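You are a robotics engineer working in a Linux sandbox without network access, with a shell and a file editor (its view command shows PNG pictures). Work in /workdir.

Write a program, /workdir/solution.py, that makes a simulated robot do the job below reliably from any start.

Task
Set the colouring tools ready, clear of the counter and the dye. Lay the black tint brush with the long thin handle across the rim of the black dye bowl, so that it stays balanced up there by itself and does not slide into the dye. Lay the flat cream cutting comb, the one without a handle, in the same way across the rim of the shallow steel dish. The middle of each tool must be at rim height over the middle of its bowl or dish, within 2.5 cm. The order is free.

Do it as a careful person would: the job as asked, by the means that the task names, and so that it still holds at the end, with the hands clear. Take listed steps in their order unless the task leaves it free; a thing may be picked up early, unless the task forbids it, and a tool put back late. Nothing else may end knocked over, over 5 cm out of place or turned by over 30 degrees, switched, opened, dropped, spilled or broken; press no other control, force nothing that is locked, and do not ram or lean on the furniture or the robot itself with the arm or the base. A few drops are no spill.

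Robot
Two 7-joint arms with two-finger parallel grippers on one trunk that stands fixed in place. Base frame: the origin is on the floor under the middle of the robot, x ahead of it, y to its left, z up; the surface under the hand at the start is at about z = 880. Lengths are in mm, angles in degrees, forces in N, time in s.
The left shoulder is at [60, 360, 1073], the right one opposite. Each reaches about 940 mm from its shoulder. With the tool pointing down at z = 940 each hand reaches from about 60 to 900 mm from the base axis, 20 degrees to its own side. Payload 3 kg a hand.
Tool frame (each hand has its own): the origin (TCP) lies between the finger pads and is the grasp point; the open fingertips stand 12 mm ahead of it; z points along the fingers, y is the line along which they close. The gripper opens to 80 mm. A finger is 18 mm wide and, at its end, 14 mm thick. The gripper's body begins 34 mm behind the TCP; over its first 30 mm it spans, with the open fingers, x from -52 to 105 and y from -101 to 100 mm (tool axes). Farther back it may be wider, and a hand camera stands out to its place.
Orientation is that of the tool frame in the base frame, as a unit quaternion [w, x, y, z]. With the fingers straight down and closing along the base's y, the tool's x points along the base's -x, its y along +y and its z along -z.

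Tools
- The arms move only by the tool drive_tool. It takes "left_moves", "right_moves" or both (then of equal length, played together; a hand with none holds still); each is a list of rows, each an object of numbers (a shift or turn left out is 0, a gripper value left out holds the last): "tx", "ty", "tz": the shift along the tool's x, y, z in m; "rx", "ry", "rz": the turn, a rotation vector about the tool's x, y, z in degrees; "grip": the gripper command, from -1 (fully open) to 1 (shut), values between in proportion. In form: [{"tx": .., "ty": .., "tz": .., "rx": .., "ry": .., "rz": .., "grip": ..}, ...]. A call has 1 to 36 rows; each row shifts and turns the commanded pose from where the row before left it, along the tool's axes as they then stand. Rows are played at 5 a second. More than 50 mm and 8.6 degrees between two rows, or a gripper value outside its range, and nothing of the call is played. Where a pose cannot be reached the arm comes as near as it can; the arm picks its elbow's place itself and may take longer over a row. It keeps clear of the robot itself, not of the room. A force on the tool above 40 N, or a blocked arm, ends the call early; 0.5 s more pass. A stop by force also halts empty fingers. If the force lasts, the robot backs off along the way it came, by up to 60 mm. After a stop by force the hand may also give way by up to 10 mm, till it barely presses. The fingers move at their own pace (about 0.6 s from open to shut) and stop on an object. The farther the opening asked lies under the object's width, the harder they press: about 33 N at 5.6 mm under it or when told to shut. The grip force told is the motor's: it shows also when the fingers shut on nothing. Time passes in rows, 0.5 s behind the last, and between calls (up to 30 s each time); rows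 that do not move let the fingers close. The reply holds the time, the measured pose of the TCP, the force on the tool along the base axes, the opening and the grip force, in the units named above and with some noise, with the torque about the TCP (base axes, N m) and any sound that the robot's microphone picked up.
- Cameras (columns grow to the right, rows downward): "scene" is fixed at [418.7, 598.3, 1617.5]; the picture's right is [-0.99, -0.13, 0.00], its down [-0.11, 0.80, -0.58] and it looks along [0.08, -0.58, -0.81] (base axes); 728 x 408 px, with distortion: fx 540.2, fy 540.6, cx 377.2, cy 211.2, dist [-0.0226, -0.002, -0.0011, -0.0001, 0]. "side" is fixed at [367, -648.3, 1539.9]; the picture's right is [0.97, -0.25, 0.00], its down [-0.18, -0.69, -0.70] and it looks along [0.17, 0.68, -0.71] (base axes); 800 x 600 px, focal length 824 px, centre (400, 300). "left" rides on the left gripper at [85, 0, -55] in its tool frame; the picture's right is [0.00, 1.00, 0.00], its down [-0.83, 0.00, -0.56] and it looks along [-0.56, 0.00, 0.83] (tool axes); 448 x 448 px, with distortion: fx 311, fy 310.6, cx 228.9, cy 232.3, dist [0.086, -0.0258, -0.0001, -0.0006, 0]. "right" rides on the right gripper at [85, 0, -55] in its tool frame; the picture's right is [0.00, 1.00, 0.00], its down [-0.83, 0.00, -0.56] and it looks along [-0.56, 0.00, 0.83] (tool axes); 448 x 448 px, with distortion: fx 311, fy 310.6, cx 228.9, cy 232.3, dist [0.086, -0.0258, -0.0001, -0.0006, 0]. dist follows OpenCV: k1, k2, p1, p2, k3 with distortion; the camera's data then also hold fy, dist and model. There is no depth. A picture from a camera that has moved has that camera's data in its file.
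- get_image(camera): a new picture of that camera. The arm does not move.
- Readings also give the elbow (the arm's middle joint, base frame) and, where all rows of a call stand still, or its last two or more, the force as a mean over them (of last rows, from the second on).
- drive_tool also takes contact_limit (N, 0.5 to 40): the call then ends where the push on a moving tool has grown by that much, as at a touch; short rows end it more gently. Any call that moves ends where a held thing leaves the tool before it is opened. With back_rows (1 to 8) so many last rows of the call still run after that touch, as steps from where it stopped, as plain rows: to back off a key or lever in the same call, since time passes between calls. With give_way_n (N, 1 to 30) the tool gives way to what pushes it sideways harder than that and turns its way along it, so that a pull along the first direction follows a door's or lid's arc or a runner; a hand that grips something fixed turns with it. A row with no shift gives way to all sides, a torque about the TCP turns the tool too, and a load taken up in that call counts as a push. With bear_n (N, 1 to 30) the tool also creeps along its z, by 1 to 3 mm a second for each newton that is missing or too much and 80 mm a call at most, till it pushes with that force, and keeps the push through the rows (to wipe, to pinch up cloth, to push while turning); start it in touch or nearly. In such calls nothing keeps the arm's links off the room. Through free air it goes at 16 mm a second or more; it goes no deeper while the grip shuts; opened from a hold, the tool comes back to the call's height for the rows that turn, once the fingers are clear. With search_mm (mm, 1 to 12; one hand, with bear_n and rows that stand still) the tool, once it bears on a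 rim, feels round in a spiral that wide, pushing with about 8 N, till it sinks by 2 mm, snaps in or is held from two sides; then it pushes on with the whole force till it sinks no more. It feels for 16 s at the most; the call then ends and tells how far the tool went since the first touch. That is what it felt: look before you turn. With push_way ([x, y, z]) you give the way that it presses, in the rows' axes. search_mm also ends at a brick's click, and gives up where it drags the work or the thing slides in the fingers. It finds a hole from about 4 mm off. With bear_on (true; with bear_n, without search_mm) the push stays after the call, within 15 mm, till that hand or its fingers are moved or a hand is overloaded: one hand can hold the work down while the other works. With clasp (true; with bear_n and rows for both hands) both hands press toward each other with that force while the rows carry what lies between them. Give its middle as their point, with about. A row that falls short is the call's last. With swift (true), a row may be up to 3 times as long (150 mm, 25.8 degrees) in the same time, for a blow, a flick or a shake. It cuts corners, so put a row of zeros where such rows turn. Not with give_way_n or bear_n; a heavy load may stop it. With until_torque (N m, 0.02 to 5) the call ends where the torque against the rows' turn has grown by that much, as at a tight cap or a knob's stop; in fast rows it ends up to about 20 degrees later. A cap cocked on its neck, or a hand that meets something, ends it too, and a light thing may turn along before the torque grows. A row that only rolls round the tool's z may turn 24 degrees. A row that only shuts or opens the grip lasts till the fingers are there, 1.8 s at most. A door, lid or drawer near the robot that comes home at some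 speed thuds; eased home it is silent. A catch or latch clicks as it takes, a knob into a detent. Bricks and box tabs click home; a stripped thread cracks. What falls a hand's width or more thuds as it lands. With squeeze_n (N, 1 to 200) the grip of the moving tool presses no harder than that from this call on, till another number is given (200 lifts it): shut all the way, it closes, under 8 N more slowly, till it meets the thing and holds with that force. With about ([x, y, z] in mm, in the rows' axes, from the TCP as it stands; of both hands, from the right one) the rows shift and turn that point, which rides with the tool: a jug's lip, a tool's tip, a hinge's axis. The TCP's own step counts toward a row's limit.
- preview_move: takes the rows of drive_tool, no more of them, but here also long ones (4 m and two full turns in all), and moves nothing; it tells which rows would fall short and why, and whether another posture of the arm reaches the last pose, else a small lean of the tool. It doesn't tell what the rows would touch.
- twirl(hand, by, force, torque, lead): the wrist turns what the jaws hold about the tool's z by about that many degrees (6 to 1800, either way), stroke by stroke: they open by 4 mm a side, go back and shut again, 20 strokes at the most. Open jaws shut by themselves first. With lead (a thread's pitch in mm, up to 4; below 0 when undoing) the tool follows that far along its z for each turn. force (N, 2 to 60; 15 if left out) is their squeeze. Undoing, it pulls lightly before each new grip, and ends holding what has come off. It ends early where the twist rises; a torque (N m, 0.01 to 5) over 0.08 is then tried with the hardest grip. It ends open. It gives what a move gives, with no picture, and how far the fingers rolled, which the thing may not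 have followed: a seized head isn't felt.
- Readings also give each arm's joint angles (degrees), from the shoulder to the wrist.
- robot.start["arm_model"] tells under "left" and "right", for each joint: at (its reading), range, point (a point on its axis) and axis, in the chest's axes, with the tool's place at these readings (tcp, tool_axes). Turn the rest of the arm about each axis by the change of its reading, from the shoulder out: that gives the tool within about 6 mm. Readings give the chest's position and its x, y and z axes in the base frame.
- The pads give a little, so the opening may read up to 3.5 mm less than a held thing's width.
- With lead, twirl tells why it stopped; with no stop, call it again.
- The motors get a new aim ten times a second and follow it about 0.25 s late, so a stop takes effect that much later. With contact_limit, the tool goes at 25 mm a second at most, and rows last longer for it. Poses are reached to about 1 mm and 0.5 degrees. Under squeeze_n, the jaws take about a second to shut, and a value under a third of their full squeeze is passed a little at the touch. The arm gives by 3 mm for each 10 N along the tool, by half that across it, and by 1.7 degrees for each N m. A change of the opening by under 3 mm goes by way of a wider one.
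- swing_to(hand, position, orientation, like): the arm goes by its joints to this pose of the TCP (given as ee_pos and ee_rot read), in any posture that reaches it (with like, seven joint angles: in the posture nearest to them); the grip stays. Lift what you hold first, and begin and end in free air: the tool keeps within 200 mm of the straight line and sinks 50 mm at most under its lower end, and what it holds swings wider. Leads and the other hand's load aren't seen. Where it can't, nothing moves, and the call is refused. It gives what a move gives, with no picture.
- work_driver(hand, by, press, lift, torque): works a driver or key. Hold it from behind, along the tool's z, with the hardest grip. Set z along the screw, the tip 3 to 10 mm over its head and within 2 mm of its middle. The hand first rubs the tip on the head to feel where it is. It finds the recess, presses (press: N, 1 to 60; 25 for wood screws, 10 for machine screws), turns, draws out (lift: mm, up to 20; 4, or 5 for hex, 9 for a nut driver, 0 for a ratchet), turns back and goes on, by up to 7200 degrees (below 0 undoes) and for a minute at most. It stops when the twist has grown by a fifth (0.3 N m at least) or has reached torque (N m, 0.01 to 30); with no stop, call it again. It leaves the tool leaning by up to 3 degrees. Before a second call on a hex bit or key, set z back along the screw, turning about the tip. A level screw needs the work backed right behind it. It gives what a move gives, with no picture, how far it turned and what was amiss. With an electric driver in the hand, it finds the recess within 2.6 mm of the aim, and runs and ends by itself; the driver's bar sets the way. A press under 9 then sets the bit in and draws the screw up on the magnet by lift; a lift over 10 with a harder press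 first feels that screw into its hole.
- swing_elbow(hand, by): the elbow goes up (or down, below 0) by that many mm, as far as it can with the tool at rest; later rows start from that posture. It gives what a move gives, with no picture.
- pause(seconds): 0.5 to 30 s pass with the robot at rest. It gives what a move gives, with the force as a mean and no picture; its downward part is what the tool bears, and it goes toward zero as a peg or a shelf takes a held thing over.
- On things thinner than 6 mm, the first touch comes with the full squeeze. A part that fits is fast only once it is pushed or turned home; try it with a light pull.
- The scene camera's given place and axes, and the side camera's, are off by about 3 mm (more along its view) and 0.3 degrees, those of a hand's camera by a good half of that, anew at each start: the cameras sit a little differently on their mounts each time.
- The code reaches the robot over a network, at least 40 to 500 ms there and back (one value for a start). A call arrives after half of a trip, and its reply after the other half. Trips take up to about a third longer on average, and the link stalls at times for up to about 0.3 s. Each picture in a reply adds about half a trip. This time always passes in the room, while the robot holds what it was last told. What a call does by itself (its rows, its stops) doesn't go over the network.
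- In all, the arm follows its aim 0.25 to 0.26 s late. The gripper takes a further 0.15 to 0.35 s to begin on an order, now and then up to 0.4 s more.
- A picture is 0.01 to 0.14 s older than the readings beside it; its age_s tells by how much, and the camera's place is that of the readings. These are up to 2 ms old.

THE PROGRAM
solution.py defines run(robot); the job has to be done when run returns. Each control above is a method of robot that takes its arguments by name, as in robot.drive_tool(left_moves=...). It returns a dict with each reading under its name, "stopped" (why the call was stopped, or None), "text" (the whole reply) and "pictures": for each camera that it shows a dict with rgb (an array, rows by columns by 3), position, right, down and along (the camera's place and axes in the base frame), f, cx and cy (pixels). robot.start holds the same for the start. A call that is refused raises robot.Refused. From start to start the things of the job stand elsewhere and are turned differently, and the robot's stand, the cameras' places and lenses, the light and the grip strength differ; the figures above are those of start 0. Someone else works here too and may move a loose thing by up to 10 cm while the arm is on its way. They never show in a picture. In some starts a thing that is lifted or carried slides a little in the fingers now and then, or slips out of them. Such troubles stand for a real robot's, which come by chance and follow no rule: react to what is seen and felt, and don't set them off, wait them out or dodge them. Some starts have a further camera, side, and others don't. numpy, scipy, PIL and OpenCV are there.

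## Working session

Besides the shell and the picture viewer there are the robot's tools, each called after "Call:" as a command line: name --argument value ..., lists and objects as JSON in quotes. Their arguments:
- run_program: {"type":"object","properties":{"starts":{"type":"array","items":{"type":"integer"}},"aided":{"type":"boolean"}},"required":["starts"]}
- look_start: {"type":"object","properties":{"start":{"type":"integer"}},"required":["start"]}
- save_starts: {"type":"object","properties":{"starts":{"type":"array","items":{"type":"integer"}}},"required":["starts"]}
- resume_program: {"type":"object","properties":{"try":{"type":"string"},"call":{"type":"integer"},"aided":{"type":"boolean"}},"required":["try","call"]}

Start 0 reads:
time: 0.0
left_ee_pos: [677.7, 159.6, 1179.6]
left_ee_rot: [0.0, 0.0, 1.0, 0.0]
left_ft_force: [-0.7, -0.4, 0.2]
left_torque: [0.05, 0.02, -0.01]
left_grip_width: 79.8
left_grasp_force: 0.1
left_joint angles: [13.8, 16.8, 5.0, 80.3, -1.5, 83.0, 18.8]
left_elbow: [224.0, 310.7, 1350.0]
right_ee_pos: [607.6, -343.4, 1151.1]
right_ee_rot: [0.0, 0.0, 1.0, 0.0]
right_ft_force: [-0.1, 0.7, 0.1]
right_torque: [0.0, -0.01, -0.04]
right_grip_width: 79.7
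right_grasp_force: 0.0
right_joint angles: [2.2, -2.5, -0.4, 109.6, 0.0, 72.9, 1.8]
right_elbow: [129.8, -355.9, 1392.9]
chest position: [-0.1, -0.0, 1073.1]
chest axes: [[1.0, -0.0002, 0.0], [0.0002, 1.0, 0.0], [0.0, 0.0, 1.0]]
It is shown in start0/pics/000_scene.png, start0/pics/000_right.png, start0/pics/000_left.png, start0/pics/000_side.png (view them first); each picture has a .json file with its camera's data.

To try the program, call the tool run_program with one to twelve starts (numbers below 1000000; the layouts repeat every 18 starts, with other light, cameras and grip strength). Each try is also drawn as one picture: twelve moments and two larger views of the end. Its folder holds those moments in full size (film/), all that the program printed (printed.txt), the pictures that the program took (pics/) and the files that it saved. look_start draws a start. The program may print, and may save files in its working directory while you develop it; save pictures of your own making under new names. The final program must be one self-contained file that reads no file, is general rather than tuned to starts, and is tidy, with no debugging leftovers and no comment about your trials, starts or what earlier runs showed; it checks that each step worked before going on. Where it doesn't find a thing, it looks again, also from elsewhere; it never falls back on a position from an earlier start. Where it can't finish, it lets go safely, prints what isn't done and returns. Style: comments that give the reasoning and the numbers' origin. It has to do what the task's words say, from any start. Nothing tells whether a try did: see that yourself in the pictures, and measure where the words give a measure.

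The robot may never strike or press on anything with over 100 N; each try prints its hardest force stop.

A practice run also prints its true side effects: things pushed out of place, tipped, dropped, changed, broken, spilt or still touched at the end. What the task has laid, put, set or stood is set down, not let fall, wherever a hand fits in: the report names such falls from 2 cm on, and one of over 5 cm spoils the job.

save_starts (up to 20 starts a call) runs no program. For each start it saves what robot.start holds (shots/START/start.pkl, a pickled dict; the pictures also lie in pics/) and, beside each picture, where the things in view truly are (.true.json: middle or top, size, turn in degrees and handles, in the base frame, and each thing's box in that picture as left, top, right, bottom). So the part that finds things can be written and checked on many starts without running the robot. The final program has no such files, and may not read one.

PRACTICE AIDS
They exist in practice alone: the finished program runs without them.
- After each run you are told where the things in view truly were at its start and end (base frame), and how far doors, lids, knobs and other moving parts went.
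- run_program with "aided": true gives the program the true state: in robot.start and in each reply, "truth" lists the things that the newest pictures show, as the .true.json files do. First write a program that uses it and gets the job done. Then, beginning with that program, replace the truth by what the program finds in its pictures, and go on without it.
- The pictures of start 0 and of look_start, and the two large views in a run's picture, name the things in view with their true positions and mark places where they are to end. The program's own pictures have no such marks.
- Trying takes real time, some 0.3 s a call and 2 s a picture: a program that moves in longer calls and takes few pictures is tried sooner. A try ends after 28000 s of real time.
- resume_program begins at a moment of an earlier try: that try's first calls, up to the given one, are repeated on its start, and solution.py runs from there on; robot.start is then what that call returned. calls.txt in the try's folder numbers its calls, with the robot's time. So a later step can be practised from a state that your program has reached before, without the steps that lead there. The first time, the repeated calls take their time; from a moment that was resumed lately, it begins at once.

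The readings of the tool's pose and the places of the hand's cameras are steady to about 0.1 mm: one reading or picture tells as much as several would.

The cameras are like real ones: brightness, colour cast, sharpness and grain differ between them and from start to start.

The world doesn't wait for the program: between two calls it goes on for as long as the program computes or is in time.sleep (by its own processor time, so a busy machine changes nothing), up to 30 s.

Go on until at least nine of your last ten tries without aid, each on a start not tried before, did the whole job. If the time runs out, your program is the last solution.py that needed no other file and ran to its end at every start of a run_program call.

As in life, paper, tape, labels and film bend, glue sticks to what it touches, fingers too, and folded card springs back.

```bash
cd /workdir; ls -laR . | head -50; cat start0/pics/*.json; nproc; python3 -c "import cv2,scipy,numpy;print(cv2.__version__,scipy.__version__,numpy.__version__)"
```

```text
.:
total 16
drwxr-xr-x  4 agent agent 4096 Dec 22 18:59 .
drwxr-xr-x 22 root  root  4096 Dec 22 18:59 ..
drwxr-xr-x  2 agent agent 4096 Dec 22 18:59 pics
drwxr-xr-x  3 agent agent 4096 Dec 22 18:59 start0

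./pics:
total 8
drwxr-xr-x 2 agent agent 4096 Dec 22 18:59 .
drwxr-xr-x 4 agent agent 4096 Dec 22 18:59 ..

./start0:
total 12
drwxr-xr-x 3 agent agent 4096 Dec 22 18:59 .
drwxr-xr-x 4 agent agent 4096 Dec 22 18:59 ..
drwxr-xr-x 2 agent agent 4096 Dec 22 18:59 pics

./start0/pics:
total 1616
drwxr-xr-x 2 agent agent   4096 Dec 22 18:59 .
drwxr-xr-x 3 agent agent   4096 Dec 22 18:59 ..
-rw-r--r-- 1 agent agent    272 Jan  1  1970 000_left.json
-rw-r--r-- 1 agent agent 295276 Jan  1  1970 000_left.png
-rw-r--r-- 1 agent agent    273 Jan  1  1970 000_right.json
-rw-r--r-- 1 agent agent 247604 Jan  1  1970 000_right.png
-rw-r--r-- 1 agent agent    276 Jan  1  1970 000_scene.json
-rw-r--r-- 1 agent agent 419643 Jan  1  1970 000_scene.png
-rw-r--r-- 1 agent agent    196 Jan  1  1970 000_side.json
-rw-r--r-- 1 agent agent 656778 Jan  1  1970 000_side.png
{"position": [591.9, 159.3, 1233.9], "right": [-0.0008, 1.0, -0.0008], "down": [0.827, 0.0011, 0.5621], "along": [0.5621, -0.0002, -0.827], "f": 311.0, "cx": 228.9, "cy": 232.3, "fy": 310.6, "dist": [0.086, -0.0258, -0.0001, -0.0006, 0], "model": "radial", "age_s": 0.032}{"position": [523.2, -343.2, 1206.3], "right": [-0.0005, 1.0, -0.0006], "down": [0.827, 0.0007, 0.5621], "along": [0.5621, -0.0002, -0.827], "f": 311.0, "cx": 228.9, "cy": 232.3, "fy": 310.6, "dist": [0.086, -0.0258, -0.0001, -0.0006, 0], "model": "radial", "age_s": 0.048}{"position": [418.7, 598.3, 1617.5], "right": [-0.9912, -0.1327, 0.0], "down": [-0.1077, 0.8045, -0.5841], "along": [0.0775, -0.579, -0.8117], "f": 540.2, "cx": 377.2, "cy": 211.2, "fy": 540.6, "dist": [-0.0226, -0.002, -0.0011, -0.0001, 0], "model": "radial", "age_s": 0.043}{"position": [367.0, -648.3, 1539.9], "right": [0.9687, -0.2484, 0.0], "down": [-0.1772, -0.6911, -0.7007], "along": [0.174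, 0.6788, -0.7134], "f": 824.2, "cx": 400.0, "cy": 300.0, "age_s": 0.039}2
4.12.0 1.16.1 2.3.5
```

View /workdir/start0/pics/000_scene.png

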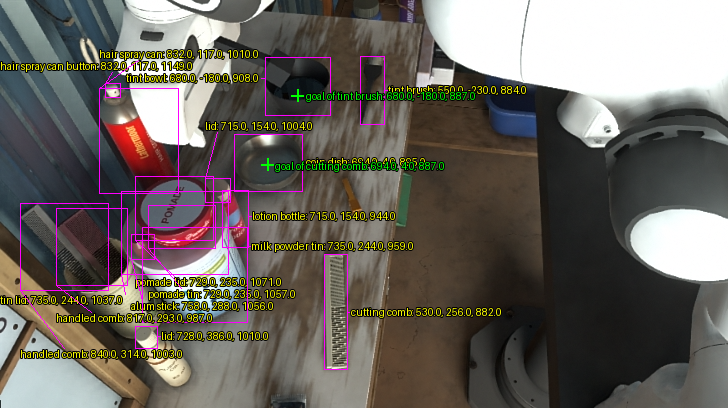

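View /workdir/start0/pics/000_side.png

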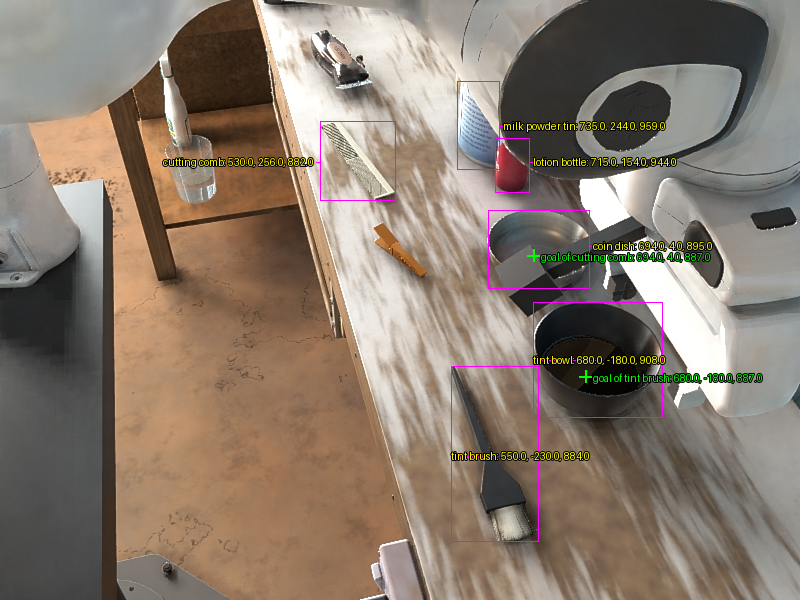

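View /workdir/start0/pics/000_left.png

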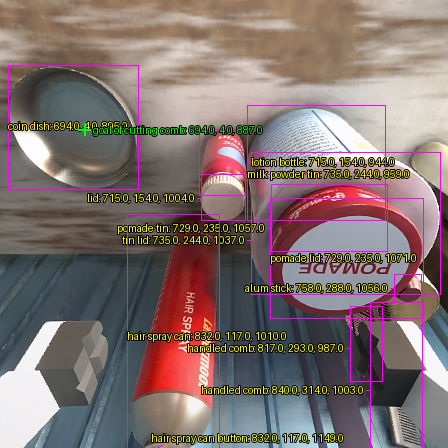

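View /workdir/start0/pics/000_right.png

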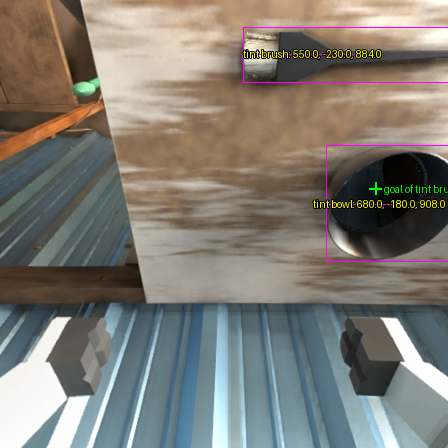

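Call:
save_starts --starts '[0,1,2,3,4,5,6,7,8,9,10,11,12,13,14,15,16,17]'

```text
shots/0: start.pkl, pics/000_scene.true.json, pics/000_right.true.json, pics/000_left.true.json, pics/000_side.true.json
shots/1: start.pkl, pics/000_scene.true.json, pics/000_right.true.json, pics/000_left.true.json, pics/000_side.true.json
shots/2: start.pkl, pics/000_scene.true.json, pics/000_right.true.json, pics/000_left.true.json, pics/000_side.true.json
shots/3: start.pkl, pics/000_scene.true.json, pics/000_right.true.json, pics/000_left.true.json, pics/000_side.true.json
shots/4: start.pkl, pics/000_scene.true.json, pics/000_right.true.json, pics/000_left.true.json, pics/000_side.true.json
shots/5: start.pkl, pics/000_scene.true.json, pics/000_right.true.json, pics/000_left.true.json, pics/000_side.true.json
shots/6: start.pkl, pics/000_scene.true.json, pics/000_right.true.json, pics/000_left.true.json, pics/000_side.true.json
shots/7: start.pkl, pics/000_scene.true.json, pics/000_right.true.json, pics/000_left.true.json, pics/000_side.true.json
shots/8: start.pkl, pics/000_scene.true.json, pics/000_right.true.json, pics/000_left.true.json, pics/000_side.true.json
shots/9: start.pkl, pics/000_scene.true.json, pics/000_right.true.json, pics/000_left.true.json, pics/000_side.true.json
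shots/10: start.pkl, pics/000_scene.true.json, pics/000_right.true.json, pics/000_left.true.json, pics/000_side.true.json
shots/11: start.pkl, pics/000_scene.true.json, pics/000_right.true.json, pics/000_left.true.json, pics/000_side.true.json
shots/12: start.pkl, pics/000_scene.true.json, pics/000_right.true.json, pics/000_left.true.json, pics/000_side.true.json
shots/13: start.pkl, pics/000_scene.true.json, pics/000_right.true.json, pics/000_left.true.json, pics/000_side.true.json
shots/14: start.pkl, pics/000_scene.true.json, pics/000_right.true.json, pics/000_left.true.json, pics/000_side.true.json
shots/15: start.pkl, pics/000_scene.true.json, pics/000_right.true.json, pics/000_left.true.json, pics/000_side.true.json
shots/16: start.pkl, pics/000_scene.true.json, pics/000_right.true.json, pics/000_left.true.json, pics/000_side.true.json
shots/17: start.pkl, pics/000_scene.true.json, pics/000_right.true.json, pics/000_left.true.json, pics/000_side.true.json
```

```bash
cd /workdir; ls shots/0 shots/0/pics; cat shots/0/pics/000_scene.true.json; echo; python3 -c "
import pickle
d=pickle.load(open('shots/0/start.pkl','rb'))
for k,v in d.items():
    if k=='pictures':
        for c,p in v.items(): print(c,{a:(b if a!='rgb' else b.shape) for a,b in p.items()})
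    else: print(k,repr(v))
"
```

```text
shots/0:
pics
start.pkl

shots/0/pics:
000_left.json
000_left.png
000_left.true.json
000_right.json
000_right.png
000_right.true.json
000_scene.json
000_scene.png
000_scene.true.json
000_side.json
000_side.png
000_side.true.json
{"time_s": 0.0, "things": [{"name": "tint brush", "centre": [550.0, -230.0, 884.0], "size": [199.0, 38.0, 8.0], "yaw": -90.0, "tilt": 0, "foot_top_z": [880.0, 888.0], "box": [360, 56, 384, 124]}, {"name": "tint bowl", "centre": [680.0, -180.0, 908.0], "size": [124.0, 121.0, 56.0], "yaw": -90.0, "tilt": 0, "foot_top_z": [880.0, 936.0], "box": [265, 57, 330, 115]}, {"name": "cutting comb", "centre": [530.0, 256.0, 882.0], "size": [185.0, 29.0, 4.0], "yaw": -78.0, "tilt": 0, "foot_top_z": [880.0, 884.0], "box": [324, 254, 347, 369]}, {"name": "coin dish", "centre": [694.0, 4.0, 895.0], "size": [120.0, 117.0, 31.0], "yaw": -93.0, "tilt": 0, "foot_top_z": [880.0, 911.0], "box": [234, 134, 302, 191]}, {"name": "pomade lid", "centre": [729.0, 235.0, 1071.0], "size": [96.0, 95.0, 8.0], "yaw": -90.0, "tilt": 0, "foot_top_z": [1067.0, 1075.0], "box": [135, 176, 213, 240]}, {"name": "pomade tin", "centre": [729.0, 235.0, 1057.0], "size": [88.0, 88.0, 31.0], "yaw": -90.0, "tilt": 0, "foot_top_z": [1041.0, 1072.0], "box": [148, 205, 215, 248]}, {"name": "hair spray can button", "centre": [832.0, 117.0, 1149.0], "moves": "slides", "axis": [0.0, 0.0, -1.0], "now": -0.0, "shut_open": [0.0, 3.0], "box": [105, 83, 120, 97]}, {"name": "tin lid", "centre": [735.0, 244.0, 1037.0], "size": [137.0, 135.0, 9.0], "yaw": -122.0, "tilt": 0, "foot_top_z": [1032.0, 1041.0], "box": [121, 191, 228, 274]}, {"name": "lid", "centre": [715.0, 154.0, 1004.0], "size": [36.0, 36.0, 14.0], "yaw": -124.0, "tilt": 0, "foot_top_z": [997.0, 1011.0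], "box": [205, 178, 230, 202]}, {"name": "alum stick", "centre": [758.0, 288.0, 1056.0], "size": [21.0, 21.0, 30.0], "yaw": -90.0, "tilt": 0, "foot_top_z": [1041.0, 1071.0], "box": [131, 234, 154, 259]}, {"name": "hair spray can", "centre": [832.0, 117.0, 1010.0], "size": [59.0, 59.0, 260.0], "yaw": -123.0, "tilt": 0, "foot_top_z": [880.0, 1140.0], "box": [99, 88, 178, 193]}, {"name": "lotion bottle", "centre": [715.0, 154.0, 944.0], "size": [42.0, 42.0, 128.0], "yaw": -124.0, "tilt": 0, "foot_top_z": [880.0, 1008.0], "box": [222, 190, 248, 247]}, {"name": "milk powder tin", "centre": [735.0, 244.0, 959.0], "size": [127.0, 126.0, 158.0], "yaw": -122.0, "tilt": 0, "foot_top_z": [880.0, 1038.0], "box": [142, 227, 247, 322]}, {"name": "handled comb", "centre": [817.0, 293.0, 987.0], "size": [212.0, 36.0, 4.0], "yaw": -30.0, "tilt": 75, "foot_top_z": [884.0, 1090.0], "box": [56, 208, 127, 285]}, {"name": "handled comb", "centre": [840.0, 314.0, 1003.0], "size": [245.0, 24.0, 4.0], "yaw": -33.0, "tilt": 106, "foot_top_z": [884.0, 1121.0], "box": [20, 203, 108, 290]}, {"name": "lid", "centre": [728.0, 386.0, 1010.0], "size": [20.0, 20.0, 22.0], "yaw": -119.0, "tilt": 0, "foot_top_z": [999.0, 1021.0], "box": [135, 326, 157, 348]}]}
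stopped None
text 'time: 0.0\nleft_ee_pos: [677.7, 159.6, 1179.6]\nleft_ee_rot: [0.0, 0.0, 1.0, 0.0]\nleft_ft_force: [-0.7, -0.4, 0.2]\nleft_torque: [0.05, 0.02, -0.01]\nleft_grip_width: 79.8\nleft_grasp_force: 0.1\nleft_joint angles: [13.8, 16.8, 5.0, 80.3, -1.5, 83.0, 18.8]\nleft_elbow: [224.0, 310.7, 1350.0]\nright_ee_pos: [607.6, -343.4, 1151.1]\nright_ee_rot: [0.0, 0.0, 1.0, 0.0]\nright_ft_force: [-0.1, 0.7, 0.1]\nright_torque: [0.0, -0.01, -0.04]\nright_grip_width: 79.7\nright_grasp_force: 0.0\nright_joint angles: [2.2, -2.5, -0.4, 109.6, 0.0, 72.9, 1.8]\nright_elbow: [129.8, -355.9, 1392.9]\nchest position: [-0.1, -0.0, 1073.1]\nchest axes: [[1.0, -0.0002, 0.0], [0.0002, 1.0, 0.0], [0.0, 0.0, 1.0]]'
time 0.0
left_ee_pos [677.7, 159.6, 1179.6]
left_ee_rot [0.0, 0.0, 1.0, 0.0]
left_ft_force [-0.7, -0.4, 0.2]
left_torque [0.05, 0.02, -0.01]
left_grip_width 79.8
left_grasp_force 0.1
left_joint angles [13.8, 16.8, 5.0, 80.3, -1.5, 83.0, 18.8]
left_elbow [224.0, 310.7, 1350.0]
right_ee_pos [607.6, -343.4, 1151.1]
right_ee_rot [0.0, 0.0, 1.0, 0.0]
right_ft_force [-0.1, 0.7, 0.1]
right_torque [0.0, -0.01, -0.04]
right_grip_width 79.7
right_grasp_force 0.0
right_joint angles [2.2, -2.5, -0.4, 109.6, 0.0, 72.9, 1.8]
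right_elbow [129.8, -355.9, 1392.9]
chest position [-0.1, -0.0, 1073.1]
chest axes [[1.0, -0.0002, 0.0], [0.0002, 1.0, 0.0], [0.0, 0.0, 1.0]]
scene {'position': array([ 418.7,  598.3, 1617.5]), 'right': array([-0.9912, -0.1327,  0.    ]), 'down': array([-0.1077,  0.8045, -0.5841]), 'along': array([ 0.0775, -0.579 , -0.8117]), 'f': 540.2, 'cx': 377.2, 'cy': 211.2, 'fy': 540.6, 'dist': array([-0.0226, -0.002 , -0.0011, -0.0001,  0.    ]), 'model': 'radial', 'age_s': 0.043, 'rgb': (408, 728, 3)}
right {'position': array([ 523.2, -343.2, 1206.3]), 'right': array([-5.e-04,  1.e+00, -6.e-04]), 'down': array([8.270e-01, 7.000e-04, 5.621e-01]), 'along': array([ 5.621e-01, -2.000e-04, -8.270e-01]), 'f': 311.0, 'cx': 228.9, 'cy': 232.3, 'fy': 310.6, 'dist': array([ 0.086 , -0.0258, -0.0001, -0.0006,  0.    ]), 'model': 'radial', 'age_s': 0.048, 'rgb': (448, 448, 3)}
left {'position': array([ 591.9,  159.3, 1233.9]), 'right': array([-8.e-04,  1.e+00, -8.e-04]), 'down': array([0.827 , 0.0011, 0.5621]), 'along': array([ 5.621e-01, -2.000e-04, -8.270e-01]), 'f': 311.0, 'cx': 228.9, 'cy': 232.3, 'fy': 310.6, 'dist': array([ 0.086 , -0.0258, -0.0001, -0.0006,  0.    ]), 'model': 'radial', 'age_s': 0.032, 'rgb': (448, 448, 3)}
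side {'position': array([ 367. , -648.3, 1539.9]), 'right': array([ 0.9687, -0.2484,  0.    ]), 'down': array([-0.1772, -0.6911, -0.7007]), 'along': array([ 0.174 ,  0.6788, -0.7134]), 'f': 824.2, 'cx': 400.0, 'cy': 300.0, 'age_s': 0.039, 'rgb': (600, 800, 3)}
arm_model {'left': {'at': [13.83, 16.81, 5.03, 80.3, -1.47, 82.96, 18.82], 'range': [[-164.0, 164.0], [-99.0, 99.0], [-164.0, 164.0], [6.0, 174.0], [-164.0, 164.0], [-33.0, 179.0], [-209.0, 119.0]], 'point': [[60.0, 360.0, 0.0], [60.0, 360.0, 0.0], [148.7, 338.2, 302.5], [223.4, 312.3, 278.7], [594.4, 188.1, 313.5], [594.4, 188.1, 313.5], [677.7, 159.7, 206.5]], 'axis': [[0.0, 0.0, -1.0], [0.239, 0.971, 0.0], [-0.2808, 0.0691, -0.9573], [0.3196, 0.9472, -0.0254], [-0.9394, 0.3202, 0.1226], [0.3227, 0.9465, 0.0], [0.0, 0.0, 1.0]], 'slides': [False, False, False, False, False, False, False], 'tcp': [677.7, 159.7, 106.5], 'tool_axes': [[-1.0, 0.0002, 0.0], [0.0002, 1.0, 0.0], [0.0, 0.0, -1.0]]}, 'right': {'at': [2.17, -2.47, -0.4, 109.61, -0.02, 72.86, 1.78], 'range': [[-164.0, 164.0], [-99.0, 99.0], [-164.0, 164.0], [6.0, 174.0], [-164.0, 164.0], [-33.0, 179.0], [-209.0, 119.0]], 'point': [[60.0, -360.0, 0.0], [60.0, -360.0, 0.0], [46.4, -360.5, 315.7], [128.7, -358.0, 319.3], [519.8, -345.9, 285.0], [519.8, -345.9, 285.0], [607.8, -343.2, 178.0]], 'axis': [[0.0, 0.0, 1.0], [-0.0378, 0.9993, 0.0], [-0.0431, -0.0016, 0.9991], [-0.0308, 0.9995, 0.0003], [0.9551, 0.0295, -0.2947], [-0.0309, 0.9995, 0.0], [0.0, 0.0, -1.0]], 'slides': [False, False, False, False, False, False, False], 'tcp': [607.8, -343.2, 78.0], 'tool_axes': [[-1.0, 0.0001, 0.0], [0.0001, 1.0, 0.0], [0.0, 0.0, -1.0]]}}
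```

```bash
cd /workdir; cat > summ.py <<'E'
import json,glob,pickle,sys
for s in [int(a) for a in sys.argv[1:]] or range(18):
    d=pickle.load(open(f'shots/{s}/start.pkl','rb'))
    T={}
    for f in glob.glob(f'shots/{s}/pics/*.true.json'):
        for t in json.load(open(f))['things']:
            T[(t['name'],tuple(t['centre']))]=t
    print('==',s,list(d['pictures']),d['left_ee_pos'],d['right_ee_pos'],d['chest position'],'scene',d['pictures']['scene']['position'],d['pictures']['scene']['rgb'].shape, d['pictures']['left']['rgb'].shape,d['pictures']['left']['f'])
    for k in ['tint brush','tint bowl','cutting comb','coin dish']:
        for (n,c),t in T.items():
            if n==k: print('   ',n,c,t['size'],t['yaw'],t['foot_top_z'])
    print('     others:',[(n,int(c[0]),int(c[1]),t.get('foot_top_z',[0,0])[1]) for (n,c),t in T.items() if n not in ['tint brush','tint bowl','cutting comb','coin dish'] and 'lid' not in n and 'button' not in n])
E
python3 summ.py
```

```text
== 0 ['scene', 'right', 'left', 'side'] [677.7, 159.6, 1179.6] [607.6, -343.4, 1151.1] [-0.1, -0.0, 1073.1] scene [ 418.7  598.3 1617.5] (408, 728, 3) (448, 448, 3) 311.0
    tint brush (550.0, -230.0, 884.0) [199.0, 38.0, 8.0] -90.0 [880.0, 888.0]
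    tint bowl (680.0, -180.0, 908.0) [124.0, 121.0, 56.0] -90.0 [880.0, 936.0]
    cutting comb (530.0, 256.0, 882.0) [185.0, 29.0, 4.0] -78.0 [880.0, 884.0]
    coin dish (694.0, 4.0, 895.0) [120.0, 117.0, 31.0] -93.0 [880.0, 911.0]
     others: [('pomade tin', 729, 235, 1072.0), ('alum stick', 758, 288, 1071.0), ('hair spray can', 832, 117, 1140.0), ('lotion bottle', 715, 154, 1008.0), ('milk powder tin', 735, 244, 1038.0), ('handled comb', 817, 293, 1090.0), ('handled comb', 840, 314, 1121.0)]
== 1 ['scene', 'right', 'left', 'side'] [613.6, 193.5, 1089.3] [497.4, -231.6, 1187.9] [-0.0, -0.2, 1073.2] scene [ 634.1 -961.6 1722.7] (408, 728, 3) (448, 448, 3) 311.0
    tint brush (600.0, -230.0, 884.0) [199.0, 38.0, 8.0] -90.0 [880.0, 888.0]
    tint bowl (730.0, -180.0, 908.0) [124.0, 121.0, 56.0] -90.0 [880.0, 936.0]
    cutting comb (599.0, 193.0, 882.0) [185.0, 29.0, 4.0] -78.0 [880.0, 884.0]
    coin dish (803.0, -17.0, 895.0) [120.0, 117.0, 31.0] -93.0 [880.0, 911.0]
     others: [('pomade tin', 779, 235, 1072.0), ('lotion bottle', 765, 154, 1008.0), ('alum stick', 808, 288, 1071.0), ('milk powder tin', 785, 244, 1038.0), ('orange hair clip jaw', 589, 52, 0), ('hair clip', 590, 50, 883.0), ('handled comb', 867, 293, 1090.0), ('hair spray can', 882, 117, 1140.0)]
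== 2 ['scene', 'right', 'left', 'side'] [676.7, 158.1, 1093.9] [439.8, -269.7, 1128.9] [0.3, -0.0, 1072.9] scene [ 670.3 -586.9 1603.1] (408, 728, 3) (448, 448, 3) 311.0
    tint brush (550.0, -230.0, 884.0) [199.0, 38.0, 8.0] -90.0 [880.0, 888.0]
    tint bowl (680.0, -180.0, 908.0) [124.0, 121.0, 56.0] -90.0 [880.0, 936.0]
    cutting comb (566.0, 235.0, 882.0) [185.0, 29.0, 4.0] -78.0 [880.0, 884.0]
    coin dish (766.0, -12.0, 895.0) [120.0, 117.0, 31.0] 1.0 [880.0, 911.0]
     others: [('pomade tin', 729, 235, 1072.0), ('alum stick', 758, 288, 1071.0), ('lotion bottle', 715, 154, 1008.0), ('milk powder tin', 735, 244, 1038.0), ('hair spray can', 832, 117, 1140.0), ('handled comb', 817, 293, 1090.0), ('handled comb', 840, 314, 1121.0)]
== 3 ['scene', 'right', 'left', 'side'] [516.7, 275.1, 1104.5] [516.9, -164.2, 1109.8] [0.0, 0.0, 1073.0] scene [ 658.2 -619.4 2006.6] (408, 728, 3) (448, 448, 3) 311.0
    tint brush (550.0, -180.0, 884.0) [199.0, 38.0, 8.0] -90.0 [880.0, 888.0]
    tint bowl (680.0, -130.0, 908.0) [124.0, 121.0, 56.0] -90.0 [880.0, 936.0]
    cutting comb (588.0, 283.0, 882.0) [185.0, 29.0, 4.0] -78.0 [880.0, 884.0]
    coin dish (761.0, 36.0, 895.0) [120.0, 117.0, 31.0] -11.0 [880.0, 911.0]
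     others: [('pomade tin', 729, 285, 1072.0), ('alum stick', 758, 338, 1071.0), ('lotion bottle', 715, 204, 1008.0), ('milk powder tin', 735, 294, 1038.0), ('orange hair clip jaw', 539, 102, 0), ('hair clip', 540, 100, 883.0), ('power strip switch', 429, -267, 0), ('clipper oil bottle', 728, 436, 1018.0)]
== 4 ['scene', 'right', 'left', 'side'] [622.7, 144.4, 1118.6] [435.7, -279.2, 1106.6] [-0.0, -0.0, 1073.0] scene [ 740.4 -554.7 1646.3] (408, 728, 3) (448, 448, 3) 311.0
    tint brush (600.0, -230.0, 884.0) [199.0, 38.0, 8.0] -90.0 [880.0, 888.0]
    tint bowl (730.0, -180.0, 908.0) [124.0, 121.0, 56.0] -90.0 [880.0, 936.0]
    cutting comb (560.0, 241.0, 882.0) [185.0, 29.0, 4.0] -78.0 [880.0, 884.0]
    coin dish (793.0, -20.0, 895.0) [120.0, 117.0, 31.0] 83.0 [880.0, 911.0]
     others: [('pomade tin', 779, 235, 1072.0), ('lotion bottle', 765, 154, 1008.0), ('alum stick', 808, 288, 1071.0), ('orange hair clip jaw', 589, 52, 0), ('hair clip', 590, 50, 883.0), ('milk powder tin', 785, 244, 1038.0), ('power strip switch', 479, -317, 0), ('phone charger', 456, -357, 861.0)]
== 5 ['scene', 'right', 'left', 'side'] [645.2, 175.7, 1112.4] [572.3, -232.8, 1105.6] [-0.0, -0.1, 1072.9] scene [ 648.  -555.8 1667. ] (408, 728, 3) (448, 448, 3) 311.0
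    tint brush (650.0, -230.0, 884.0) [199.0, 38.0, 8.0] -90.0 [880.0, 888.0]
    tint bowl (780.0, -180.0, 908.0) [124.0, 121.0, 56.0] -90.0 [880.0, 936.0]
    cutting comb (587.0, 265.0, 882.0) [185.0, 29.0, 4.0] -78.0 [880.0, 884.0]
    coin dish (831.0, -6.0, 895.0) [120.0, 117.0, 31.0] 80.0 [880.0, 911.0]
     others: [('pomade tin', 829, 235, 1072.0), ('lotion bottle', 815, 154, 1008.0), ('alum stick', 858, 288, 1071.0), ('orange hair clip jaw', 639, 52, 0), ('hair clip', 640, 50, 883.0), ('milk powder tin', 835, 244, 1038.0), ('power strip switch', 529, -317, 0)]
== 6 ['scene', 'right', 'left', 'side'] [538.1, 196.0, 1165.1] [598.7, -234.5, 1141.0] [-0.1, 0.1, 1073.1] scene [ 778.3 -434.6 1665.3] (408, 728, 3) (448, 448, 3) 311.0
    tint brush (600.0, -180.0, 884.0) [199.0, 38.0, 8.0] -90.0 [880.0, 888.0]
    tint bowl (730.0, -130.0, 908.0) [124.0, 121.0, 56.0] -90.0 [880.0, 936.0]
    cutting comb (555.0, 274.0, 882.0) [185.0, 29.0, 4.0] -78.0 [880.0, 884.0]
    coin dish (732.0, 71.0, 895.0) [120.0, 117.0, 31.0] 39.0 [880.0, 911.0]
     others: [('pomade tin', 779, 285, 1072.0), ('orange hair clip jaw', 589, 102, 0), ('hair clip', 590, 100, 883.0), ('power strip switch', 479, -267, 0), ('lotion bottle', 765, 204, 1008.0), ('alum stick', 808, 338, 1071.0), ('phone charger', 456, -307, 861.0), ('milk powder tin', 785, 294, 1038.0)]
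== 7 ['scene', 'right', 'left', 'side'] [538.1, 265.3, 1170.2] [584.8, -317.4, 1121.8] [-0.0, 0.0, 1073.0] scene [ 684.8 -475.6 1698. ] (408, 728, 3) (448, 448, 3) 311.0
    tint brush (600.0, -180.0, 884.0) [199.0, 38.0, 8.0] -90.0 [880.0, 888.0]
    tint bowl (730.0, -130.0, 908.0) [124.0, 121.0, 56.0] -90.0 [880.0, 936.0]
    cutting comb (634.0, 260.0, 882.0) [185.0, 29.0, 4.0] -78.0 [880.0, 884.0]
    coin dish (816.0, 47.0, 895.0) [120.0, 117.0, 31.0] 92.0 [880.0, 911.0]
     others: [('pomade tin', 779, 285, 1072.0), ('power strip switch', 479, -267, 0), ('alum stick', 808, 338, 1071.0), ('power adapter', 458, -364, 868.0), ('phone charger', 456, -307, 861.0), ('lamp plug', 463, -418, 868.0), ('orange hair clip jaw', 589, 102, 0), ('lotion bottle', 765, 204, 1008.0), ('hair clip', 590, 100, 883.0)]
== 8 ['scene', 'right', 'left', 'side'] [510.7, 227.4, 1098.9] [561.3, -248.1, 1178.8] [-0.1, 0.1, 1073.0] scene [ 704.9 -694.6 1455.1] (408, 728, 3) (448, 448, 3) 311.0
    tint brush (600.0, -230.0, 884.0) [199.0, 38.0, 8.0] -90.0 [880.0, 888.0]
    tint bowl (730.0, -180.0, 908.0) [124.0, 121.0, 56.0] -90.0 [880.0, 936.0]
    cutting comb (603.0, 258.0, 882.0) [185.0, 29.0, 4.0] -78.0 [880.0, 884.0]
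    coin dish (681.0, -9.0, 895.0) [120.0, 117.0, 31.0] -90.0 [880.0, 911.0]
     others: [('pomade tin', 779, 235, 1072.0), ('orange hair clip jaw', 589, 52, 0), ('hair clip', 590, 50, 883.0), ('lotion bottle', 765, 154, 1008.0), ('milk powder tin', 785, 244, 1038.0), ('black hair clipper taper lever', 631, 464, 0), ('black hair clipper', 600, 482, 920.0), ('power strip switch', 479, -317, 0)]
== 9 ['scene', 'right', 'left', 'side'] [551.6, 235.0, 1096.9] [643.0, -216.3, 1182.6] [0.0, 0.0, 1073.0] scene [ 455.7 -643.4 1463.9] (408, 728, 3) (448, 448, 3) 311.0
    tint brush (600.0, -180.0, 884.0) [199.0, 38.0, 8.0] -90.0 [880.0, 888.0]
    tint bowl (730.0, -130.0, 908.0) [124.0, 121.0, 56.0] -90.0 [880.0, 936.0]
    cutting comb (604.0, 329.0, 882.0) [185.0, 29.0, 4.0] -78.0 [880.0, 884.0]
    coin dish (726.0, 83.0, 895.0) [120.0, 117.0, 31.0] 98.0 [880.0, 911.0]
     others: [('pomade tin', 779, 285, 1072.0), ('orange hair clip jaw', 589, 102, 0), ('hair clip', 590, 100, 883.0), ('lotion bottle', 765, 204, 1008.0), ('alum stick', 808, 338, 1071.0), ('milk powder tin', 785, 294, 1038.0), ('clipper oil bottle', 778, 436, 1018.0)]
== 10 ['scene', 'right', 'left', 'side'] [582.8, 208.1, 1172.7] [533.7, -303.3, 1113.3] [-0.3, -0.1, 1073.0] scene [ 716.3 -465.3 1695.5] (408, 728, 3) (448, 448, 3) 311.0
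    tint brush (600.0, -230.0, 884.0) [199.0, 38.0, 8.0] -90.0 [880.0, 888.0]
    tint bowl (730.0, -180.0, 908.0) [124.0, 121.0, 56.0] -90.0 [880.0, 936.0]
    cutting comb (534.0, 197.0, 882.0) [185.0, 29.0, 4.0] -78.0 [880.0, 884.0]
    coin dish (716.0, -29.0, 895.0) [120.0, 117.0, 31.0] 170.0 [880.0, 911.0]
     others: [('pomade tin', 779, 235, 1072.0), ('alum stick', 808, 288, 1071.0), ('power strip switch', 479, -317, 0), ('phone charger', 456, -357, 861.0), ('power adapter', 459, -414, 868.0), ('lotion bottle', 765, 154, 1008.0), ('milk powder tin', 785, 244, 1038.0)]
== 11 ['scene', 'right', 'left', 'side'] [610.9, 196.2, 1152.5] [619.4, -284.1, 1116.3] [0.0, -0.1, 1073.0] scene [ 808.6 -671.3 1494.8] (408, 728, 3) (448, 448, 3) 311.0
    tint brush (600.0, -230.0, 884.0) [199.0, 38.0, 8.0] -90.0 [880.0, 888.0]
    tint bowl (730.0, -180.0, 908.0) [124.0, 121.0, 56.0] -90.0 [880.0, 936.0]
    cutting comb (566.0, 276.0, 882.0) [185.0, 29.0, 4.0] -78.0 [880.0, 884.0]
    coin dish (802.0, -20.0, 895.0) [120.0, 117.0, 31.0] 121.0 [880.0, 911.0]
     others: [('pomade tin', 779, 235, 1072.0), ('alum stick', 808, 288, 1071.0), ('lotion bottle', 765, 154, 1008.0), ('milk powder tin', 785, 244, 1038.0), ('orange hair clip jaw', 589, 52, 0), ('power strip switch', 479, -317, 0), ('hair clip', 590, 50, 883.0)]
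== 12 ['scene', 'right', 'left', 'side'] [661.8, 143.7, 1116.0] [477.2, -301.1, 1127.2] [-0.0, 0.0, 1073.1] scene [ 804.8 -666.3 1530.6] (408, 728, 3) (448, 448, 3) 311.0
    tint brush (600.0, -280.0, 884.0) [199.0, 38.0, 8.0] -90.0 [880.0, 888.0]
    tint bowl (730.0, -230.0, 908.0) [124.0, 121.0, 56.0] -90.0 [880.0, 936.0]
    cutting comb (604.0, 164.0, 882.0) [185.0, 29.0, 4.0] -78.0 [880.0, 884.0]
    coin dish (733.0, -48.0, 895.0) [120.0, 117.0, 31.0] 56.0 [880.0, 911.0]
     others: [('pomade tin', 779, 185, 1072.0), ('alum stick', 808, 238, 1071.0), ('lotion bottle', 765, 104, 1008.0), ('milk powder tin', 785, 194, 1038.0), ('hair spray can', 882, 67, 1140.0), ('handled comb', 867, 243, 1090.0), ('orange hair clip jaw', 589, 2, 0)]
== 13 ['scene', 'right', 'left', 'side'] [552.5, 138.7, 1106.7] [452.2, -319.4, 1130.8] [-0.1, -0.0, 1073.0] scene [ 646.9 -640.  1598. ] (408, 728, 3) (448, 448, 3) 311.0
    tint brush (550.0, -280.0, 884.0) [199.0, 38.0, 8.0] -90.0 [880.0, 888.0]
    tint bowl (680.0, -230.0, 908.0) [124.0, 121.0, 56.0] -90.0 [880.0, 936.0]
    cutting comb (593.0, 195.0, 882.0) [185.0, 29.0, 4.0] -78.0 [880.0, 884.0]
    coin dish (644.0, -19.0, 895.0) [120.0, 117.0, 31.0] 87.0 [880.0, 911.0]
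     others: [('pomade tin', 729, 185, 1072.0), ('alum stick', 758, 238, 1071.0), ('lotion bottle', 715, 104, 1008.0), ('milk powder tin', 735, 194, 1038.0), ('orange hair clip jaw', 539, 2, 0), ('hair clip', 540, 0, 883.0), ('power strip switch', 429, -367, 0)]
== 14 ['scene', 'right', 'left', 'side'] [460.8, 247.5, 1118.8] [591.7, -259.9, 1162.8] [0.1, -0.1, 1073.0] scene [ 603.5  593.7 1697.8] (408, 728, 3) (448, 448, 3) 311.0
    tint brush (650.0, -180.0, 884.0) [199.0, 38.0, 8.0] -90.0 [880.0, 888.0]
    tint bowl (780.0, -130.0, 908.0) [124.0, 121.0, 56.0] -90.0 [880.0, 936.0]
    cutting comb (620.0, 326.0, 882.0) [185.0, 29.0, 4.0] -78.0 [880.0, 884.0]
    coin dish (775.0, 87.0, 895.0) [120.0, 117.0, 31.0] 164.0 [880.0, 911.0]
     others: [('power strip switch', 529, -267, 0), ('orange hair clip jaw', 639, 102, 0), ('hair clip', 640, 100, 883.0), ('phone charger', 506, -307, 861.0), ('power adapter', 509, -364, 868.0), ('lamp plug', 513, -418, 868.0), ('pomade tin', 829, 285, 1072.0), ('lotion bottle', 815, 204, 1008.0), ('black hair clipper taper lever', 681, 514, 0)]
== 15 ['scene', 'right', 'left', 'side'] [533.9, 218.4, 1133.7] [516.1, -203.5, 1142.7] [-0.1, -0.0, 1072.9] scene [ 578.4 -832.6 1866.2] (408, 728, 3) (448, 448, 3) 311.0
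    tint brush (600.0, -230.0, 884.0) [199.0, 38.0, 8.0] -90.0 [880.0, 888.0]
    tint bowl (730.0, -180.0, 908.0) [124.0, 121.0, 56.0] -90.0 [880.0, 936.0]
    cutting comb (624.0, 261.0, 882.0) [185.0, 29.0, 4.0] -78.0 [880.0, 884.0]
    coin dish (677.0, 38.0, 895.0) [120.0, 117.0, 31.0] -92.0 [880.0, 911.0]
     others: [('pomade tin', 779, 235, 1072.0), ('alum stick', 808, 288, 1071.0), ('orange hair clip jaw', 589, 52, 0), ('hair clip', 590, 50, 883.0), ('lotion bottle', 765, 154, 1008.0), ('milk powder tin', 785, 244, 1038.0), ('power strip switch', 479, -317, 0), ('phone charger', 456, -357, 861.0)]
== 16 ['scene', 'right', 'left', 'side'] [566.2, 218.8, 1094.0] [536.8, -285.7, 1176.7] [0.2, 0.1, 1073.0] scene [ 762.3 -793.8 1934. ] (408, 728, 3) (448, 448, 3) 311.0
    tint brush (650.0, -280.0, 884.0) [199.0, 38.0, 8.0] -90.0 [880.0, 888.0]
    tint bowl (780.0, -230.0, 908.0) [124.0, 121.0, 56.0] -90.0 [880.0, 936.0]
    cutting comb (677.0, 188.0, 882.0) [185.0, 29.0, 4.0] -78.0 [880.0, 884.0]
    coin dish (811.0, -3.0, 895.0) [120.0, 117.0, 31.0] 179.0 [880.0, 911.0]
     others: [('pomade tin', 829, 185, 1072.0), ('black hair clipper taper lever', 681, 414, 0), ('alum stick', 858, 238, 1071.0), ('black hair clipper', 650, 432, 920.0), ('orange hair clip jaw', 639, 2, 0), ('milk powder tin', 835, 194, 1038.0), ('hair clip', 640, 0, 883.0), ('lotion bottle', 815, 104, 1008.0)]
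== 17 ['scene', 'right', 'left', 'side'] [512.6, 149.7, 1124.0] [552.7, -247.1, 1098.3] [-0.0, -0.1, 1073.0] scene [ 723.   500.4 1721.2] (408, 728, 3) (448, 448, 3) 311.0
    tint brush (650.0, -230.0, 884.0) [199.0, 38.0, 8.0] -90.0 [880.0, 888.0]
    tint bowl (780.0, -180.0, 908.0) [124.0, 121.0, 56.0] -90.0 [880.0, 936.0]
    cutting comb (652.0, 271.0, 882.0) [185.0, 29.0, 4.0] -78.0 [880.0, 884.0]
    coin dish (848.0, -14.0, 895.0) [120.0, 117.0, 31.0] 7.0 [880.0, 911.0]
     others: [('power strip switch', 529, -317, 0), ('orange hair clip jaw', 639, 52, 0), ('phone charger', 506, -357, 861.0), ('hair clip', 640, 50, 883.0), ('power adapter', 508, -414, 868.0), ('lamp plug', 513, -468, 868.0), ('pomade tin', 829, 235, 1072.0), ('lotion bottle', 815, 154, 1008.0), ('alum stick', 858, 288, 1071.0)]
```

```bash
cd /workdir; mkdir -p v; python3 -c "
import cv2,numpy as np
for k in range(3):
    ims=[]
    for s in range(6*k,6*k+6):
        im=cv2.imread(f'shots/{s}/pics/000_scene.png'); im=cv2.resize(im,(728,408)); cv2.putText(im,str(s),(5,25),0,1,(0,255,255),2); ims.append(im)
    cv2.imwrite(f'v/scene{k}.png',np.vstack([np.hstack(ims[i:i+2]) for i in (0,2,4)]))
"
```

```text
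(no output)
```

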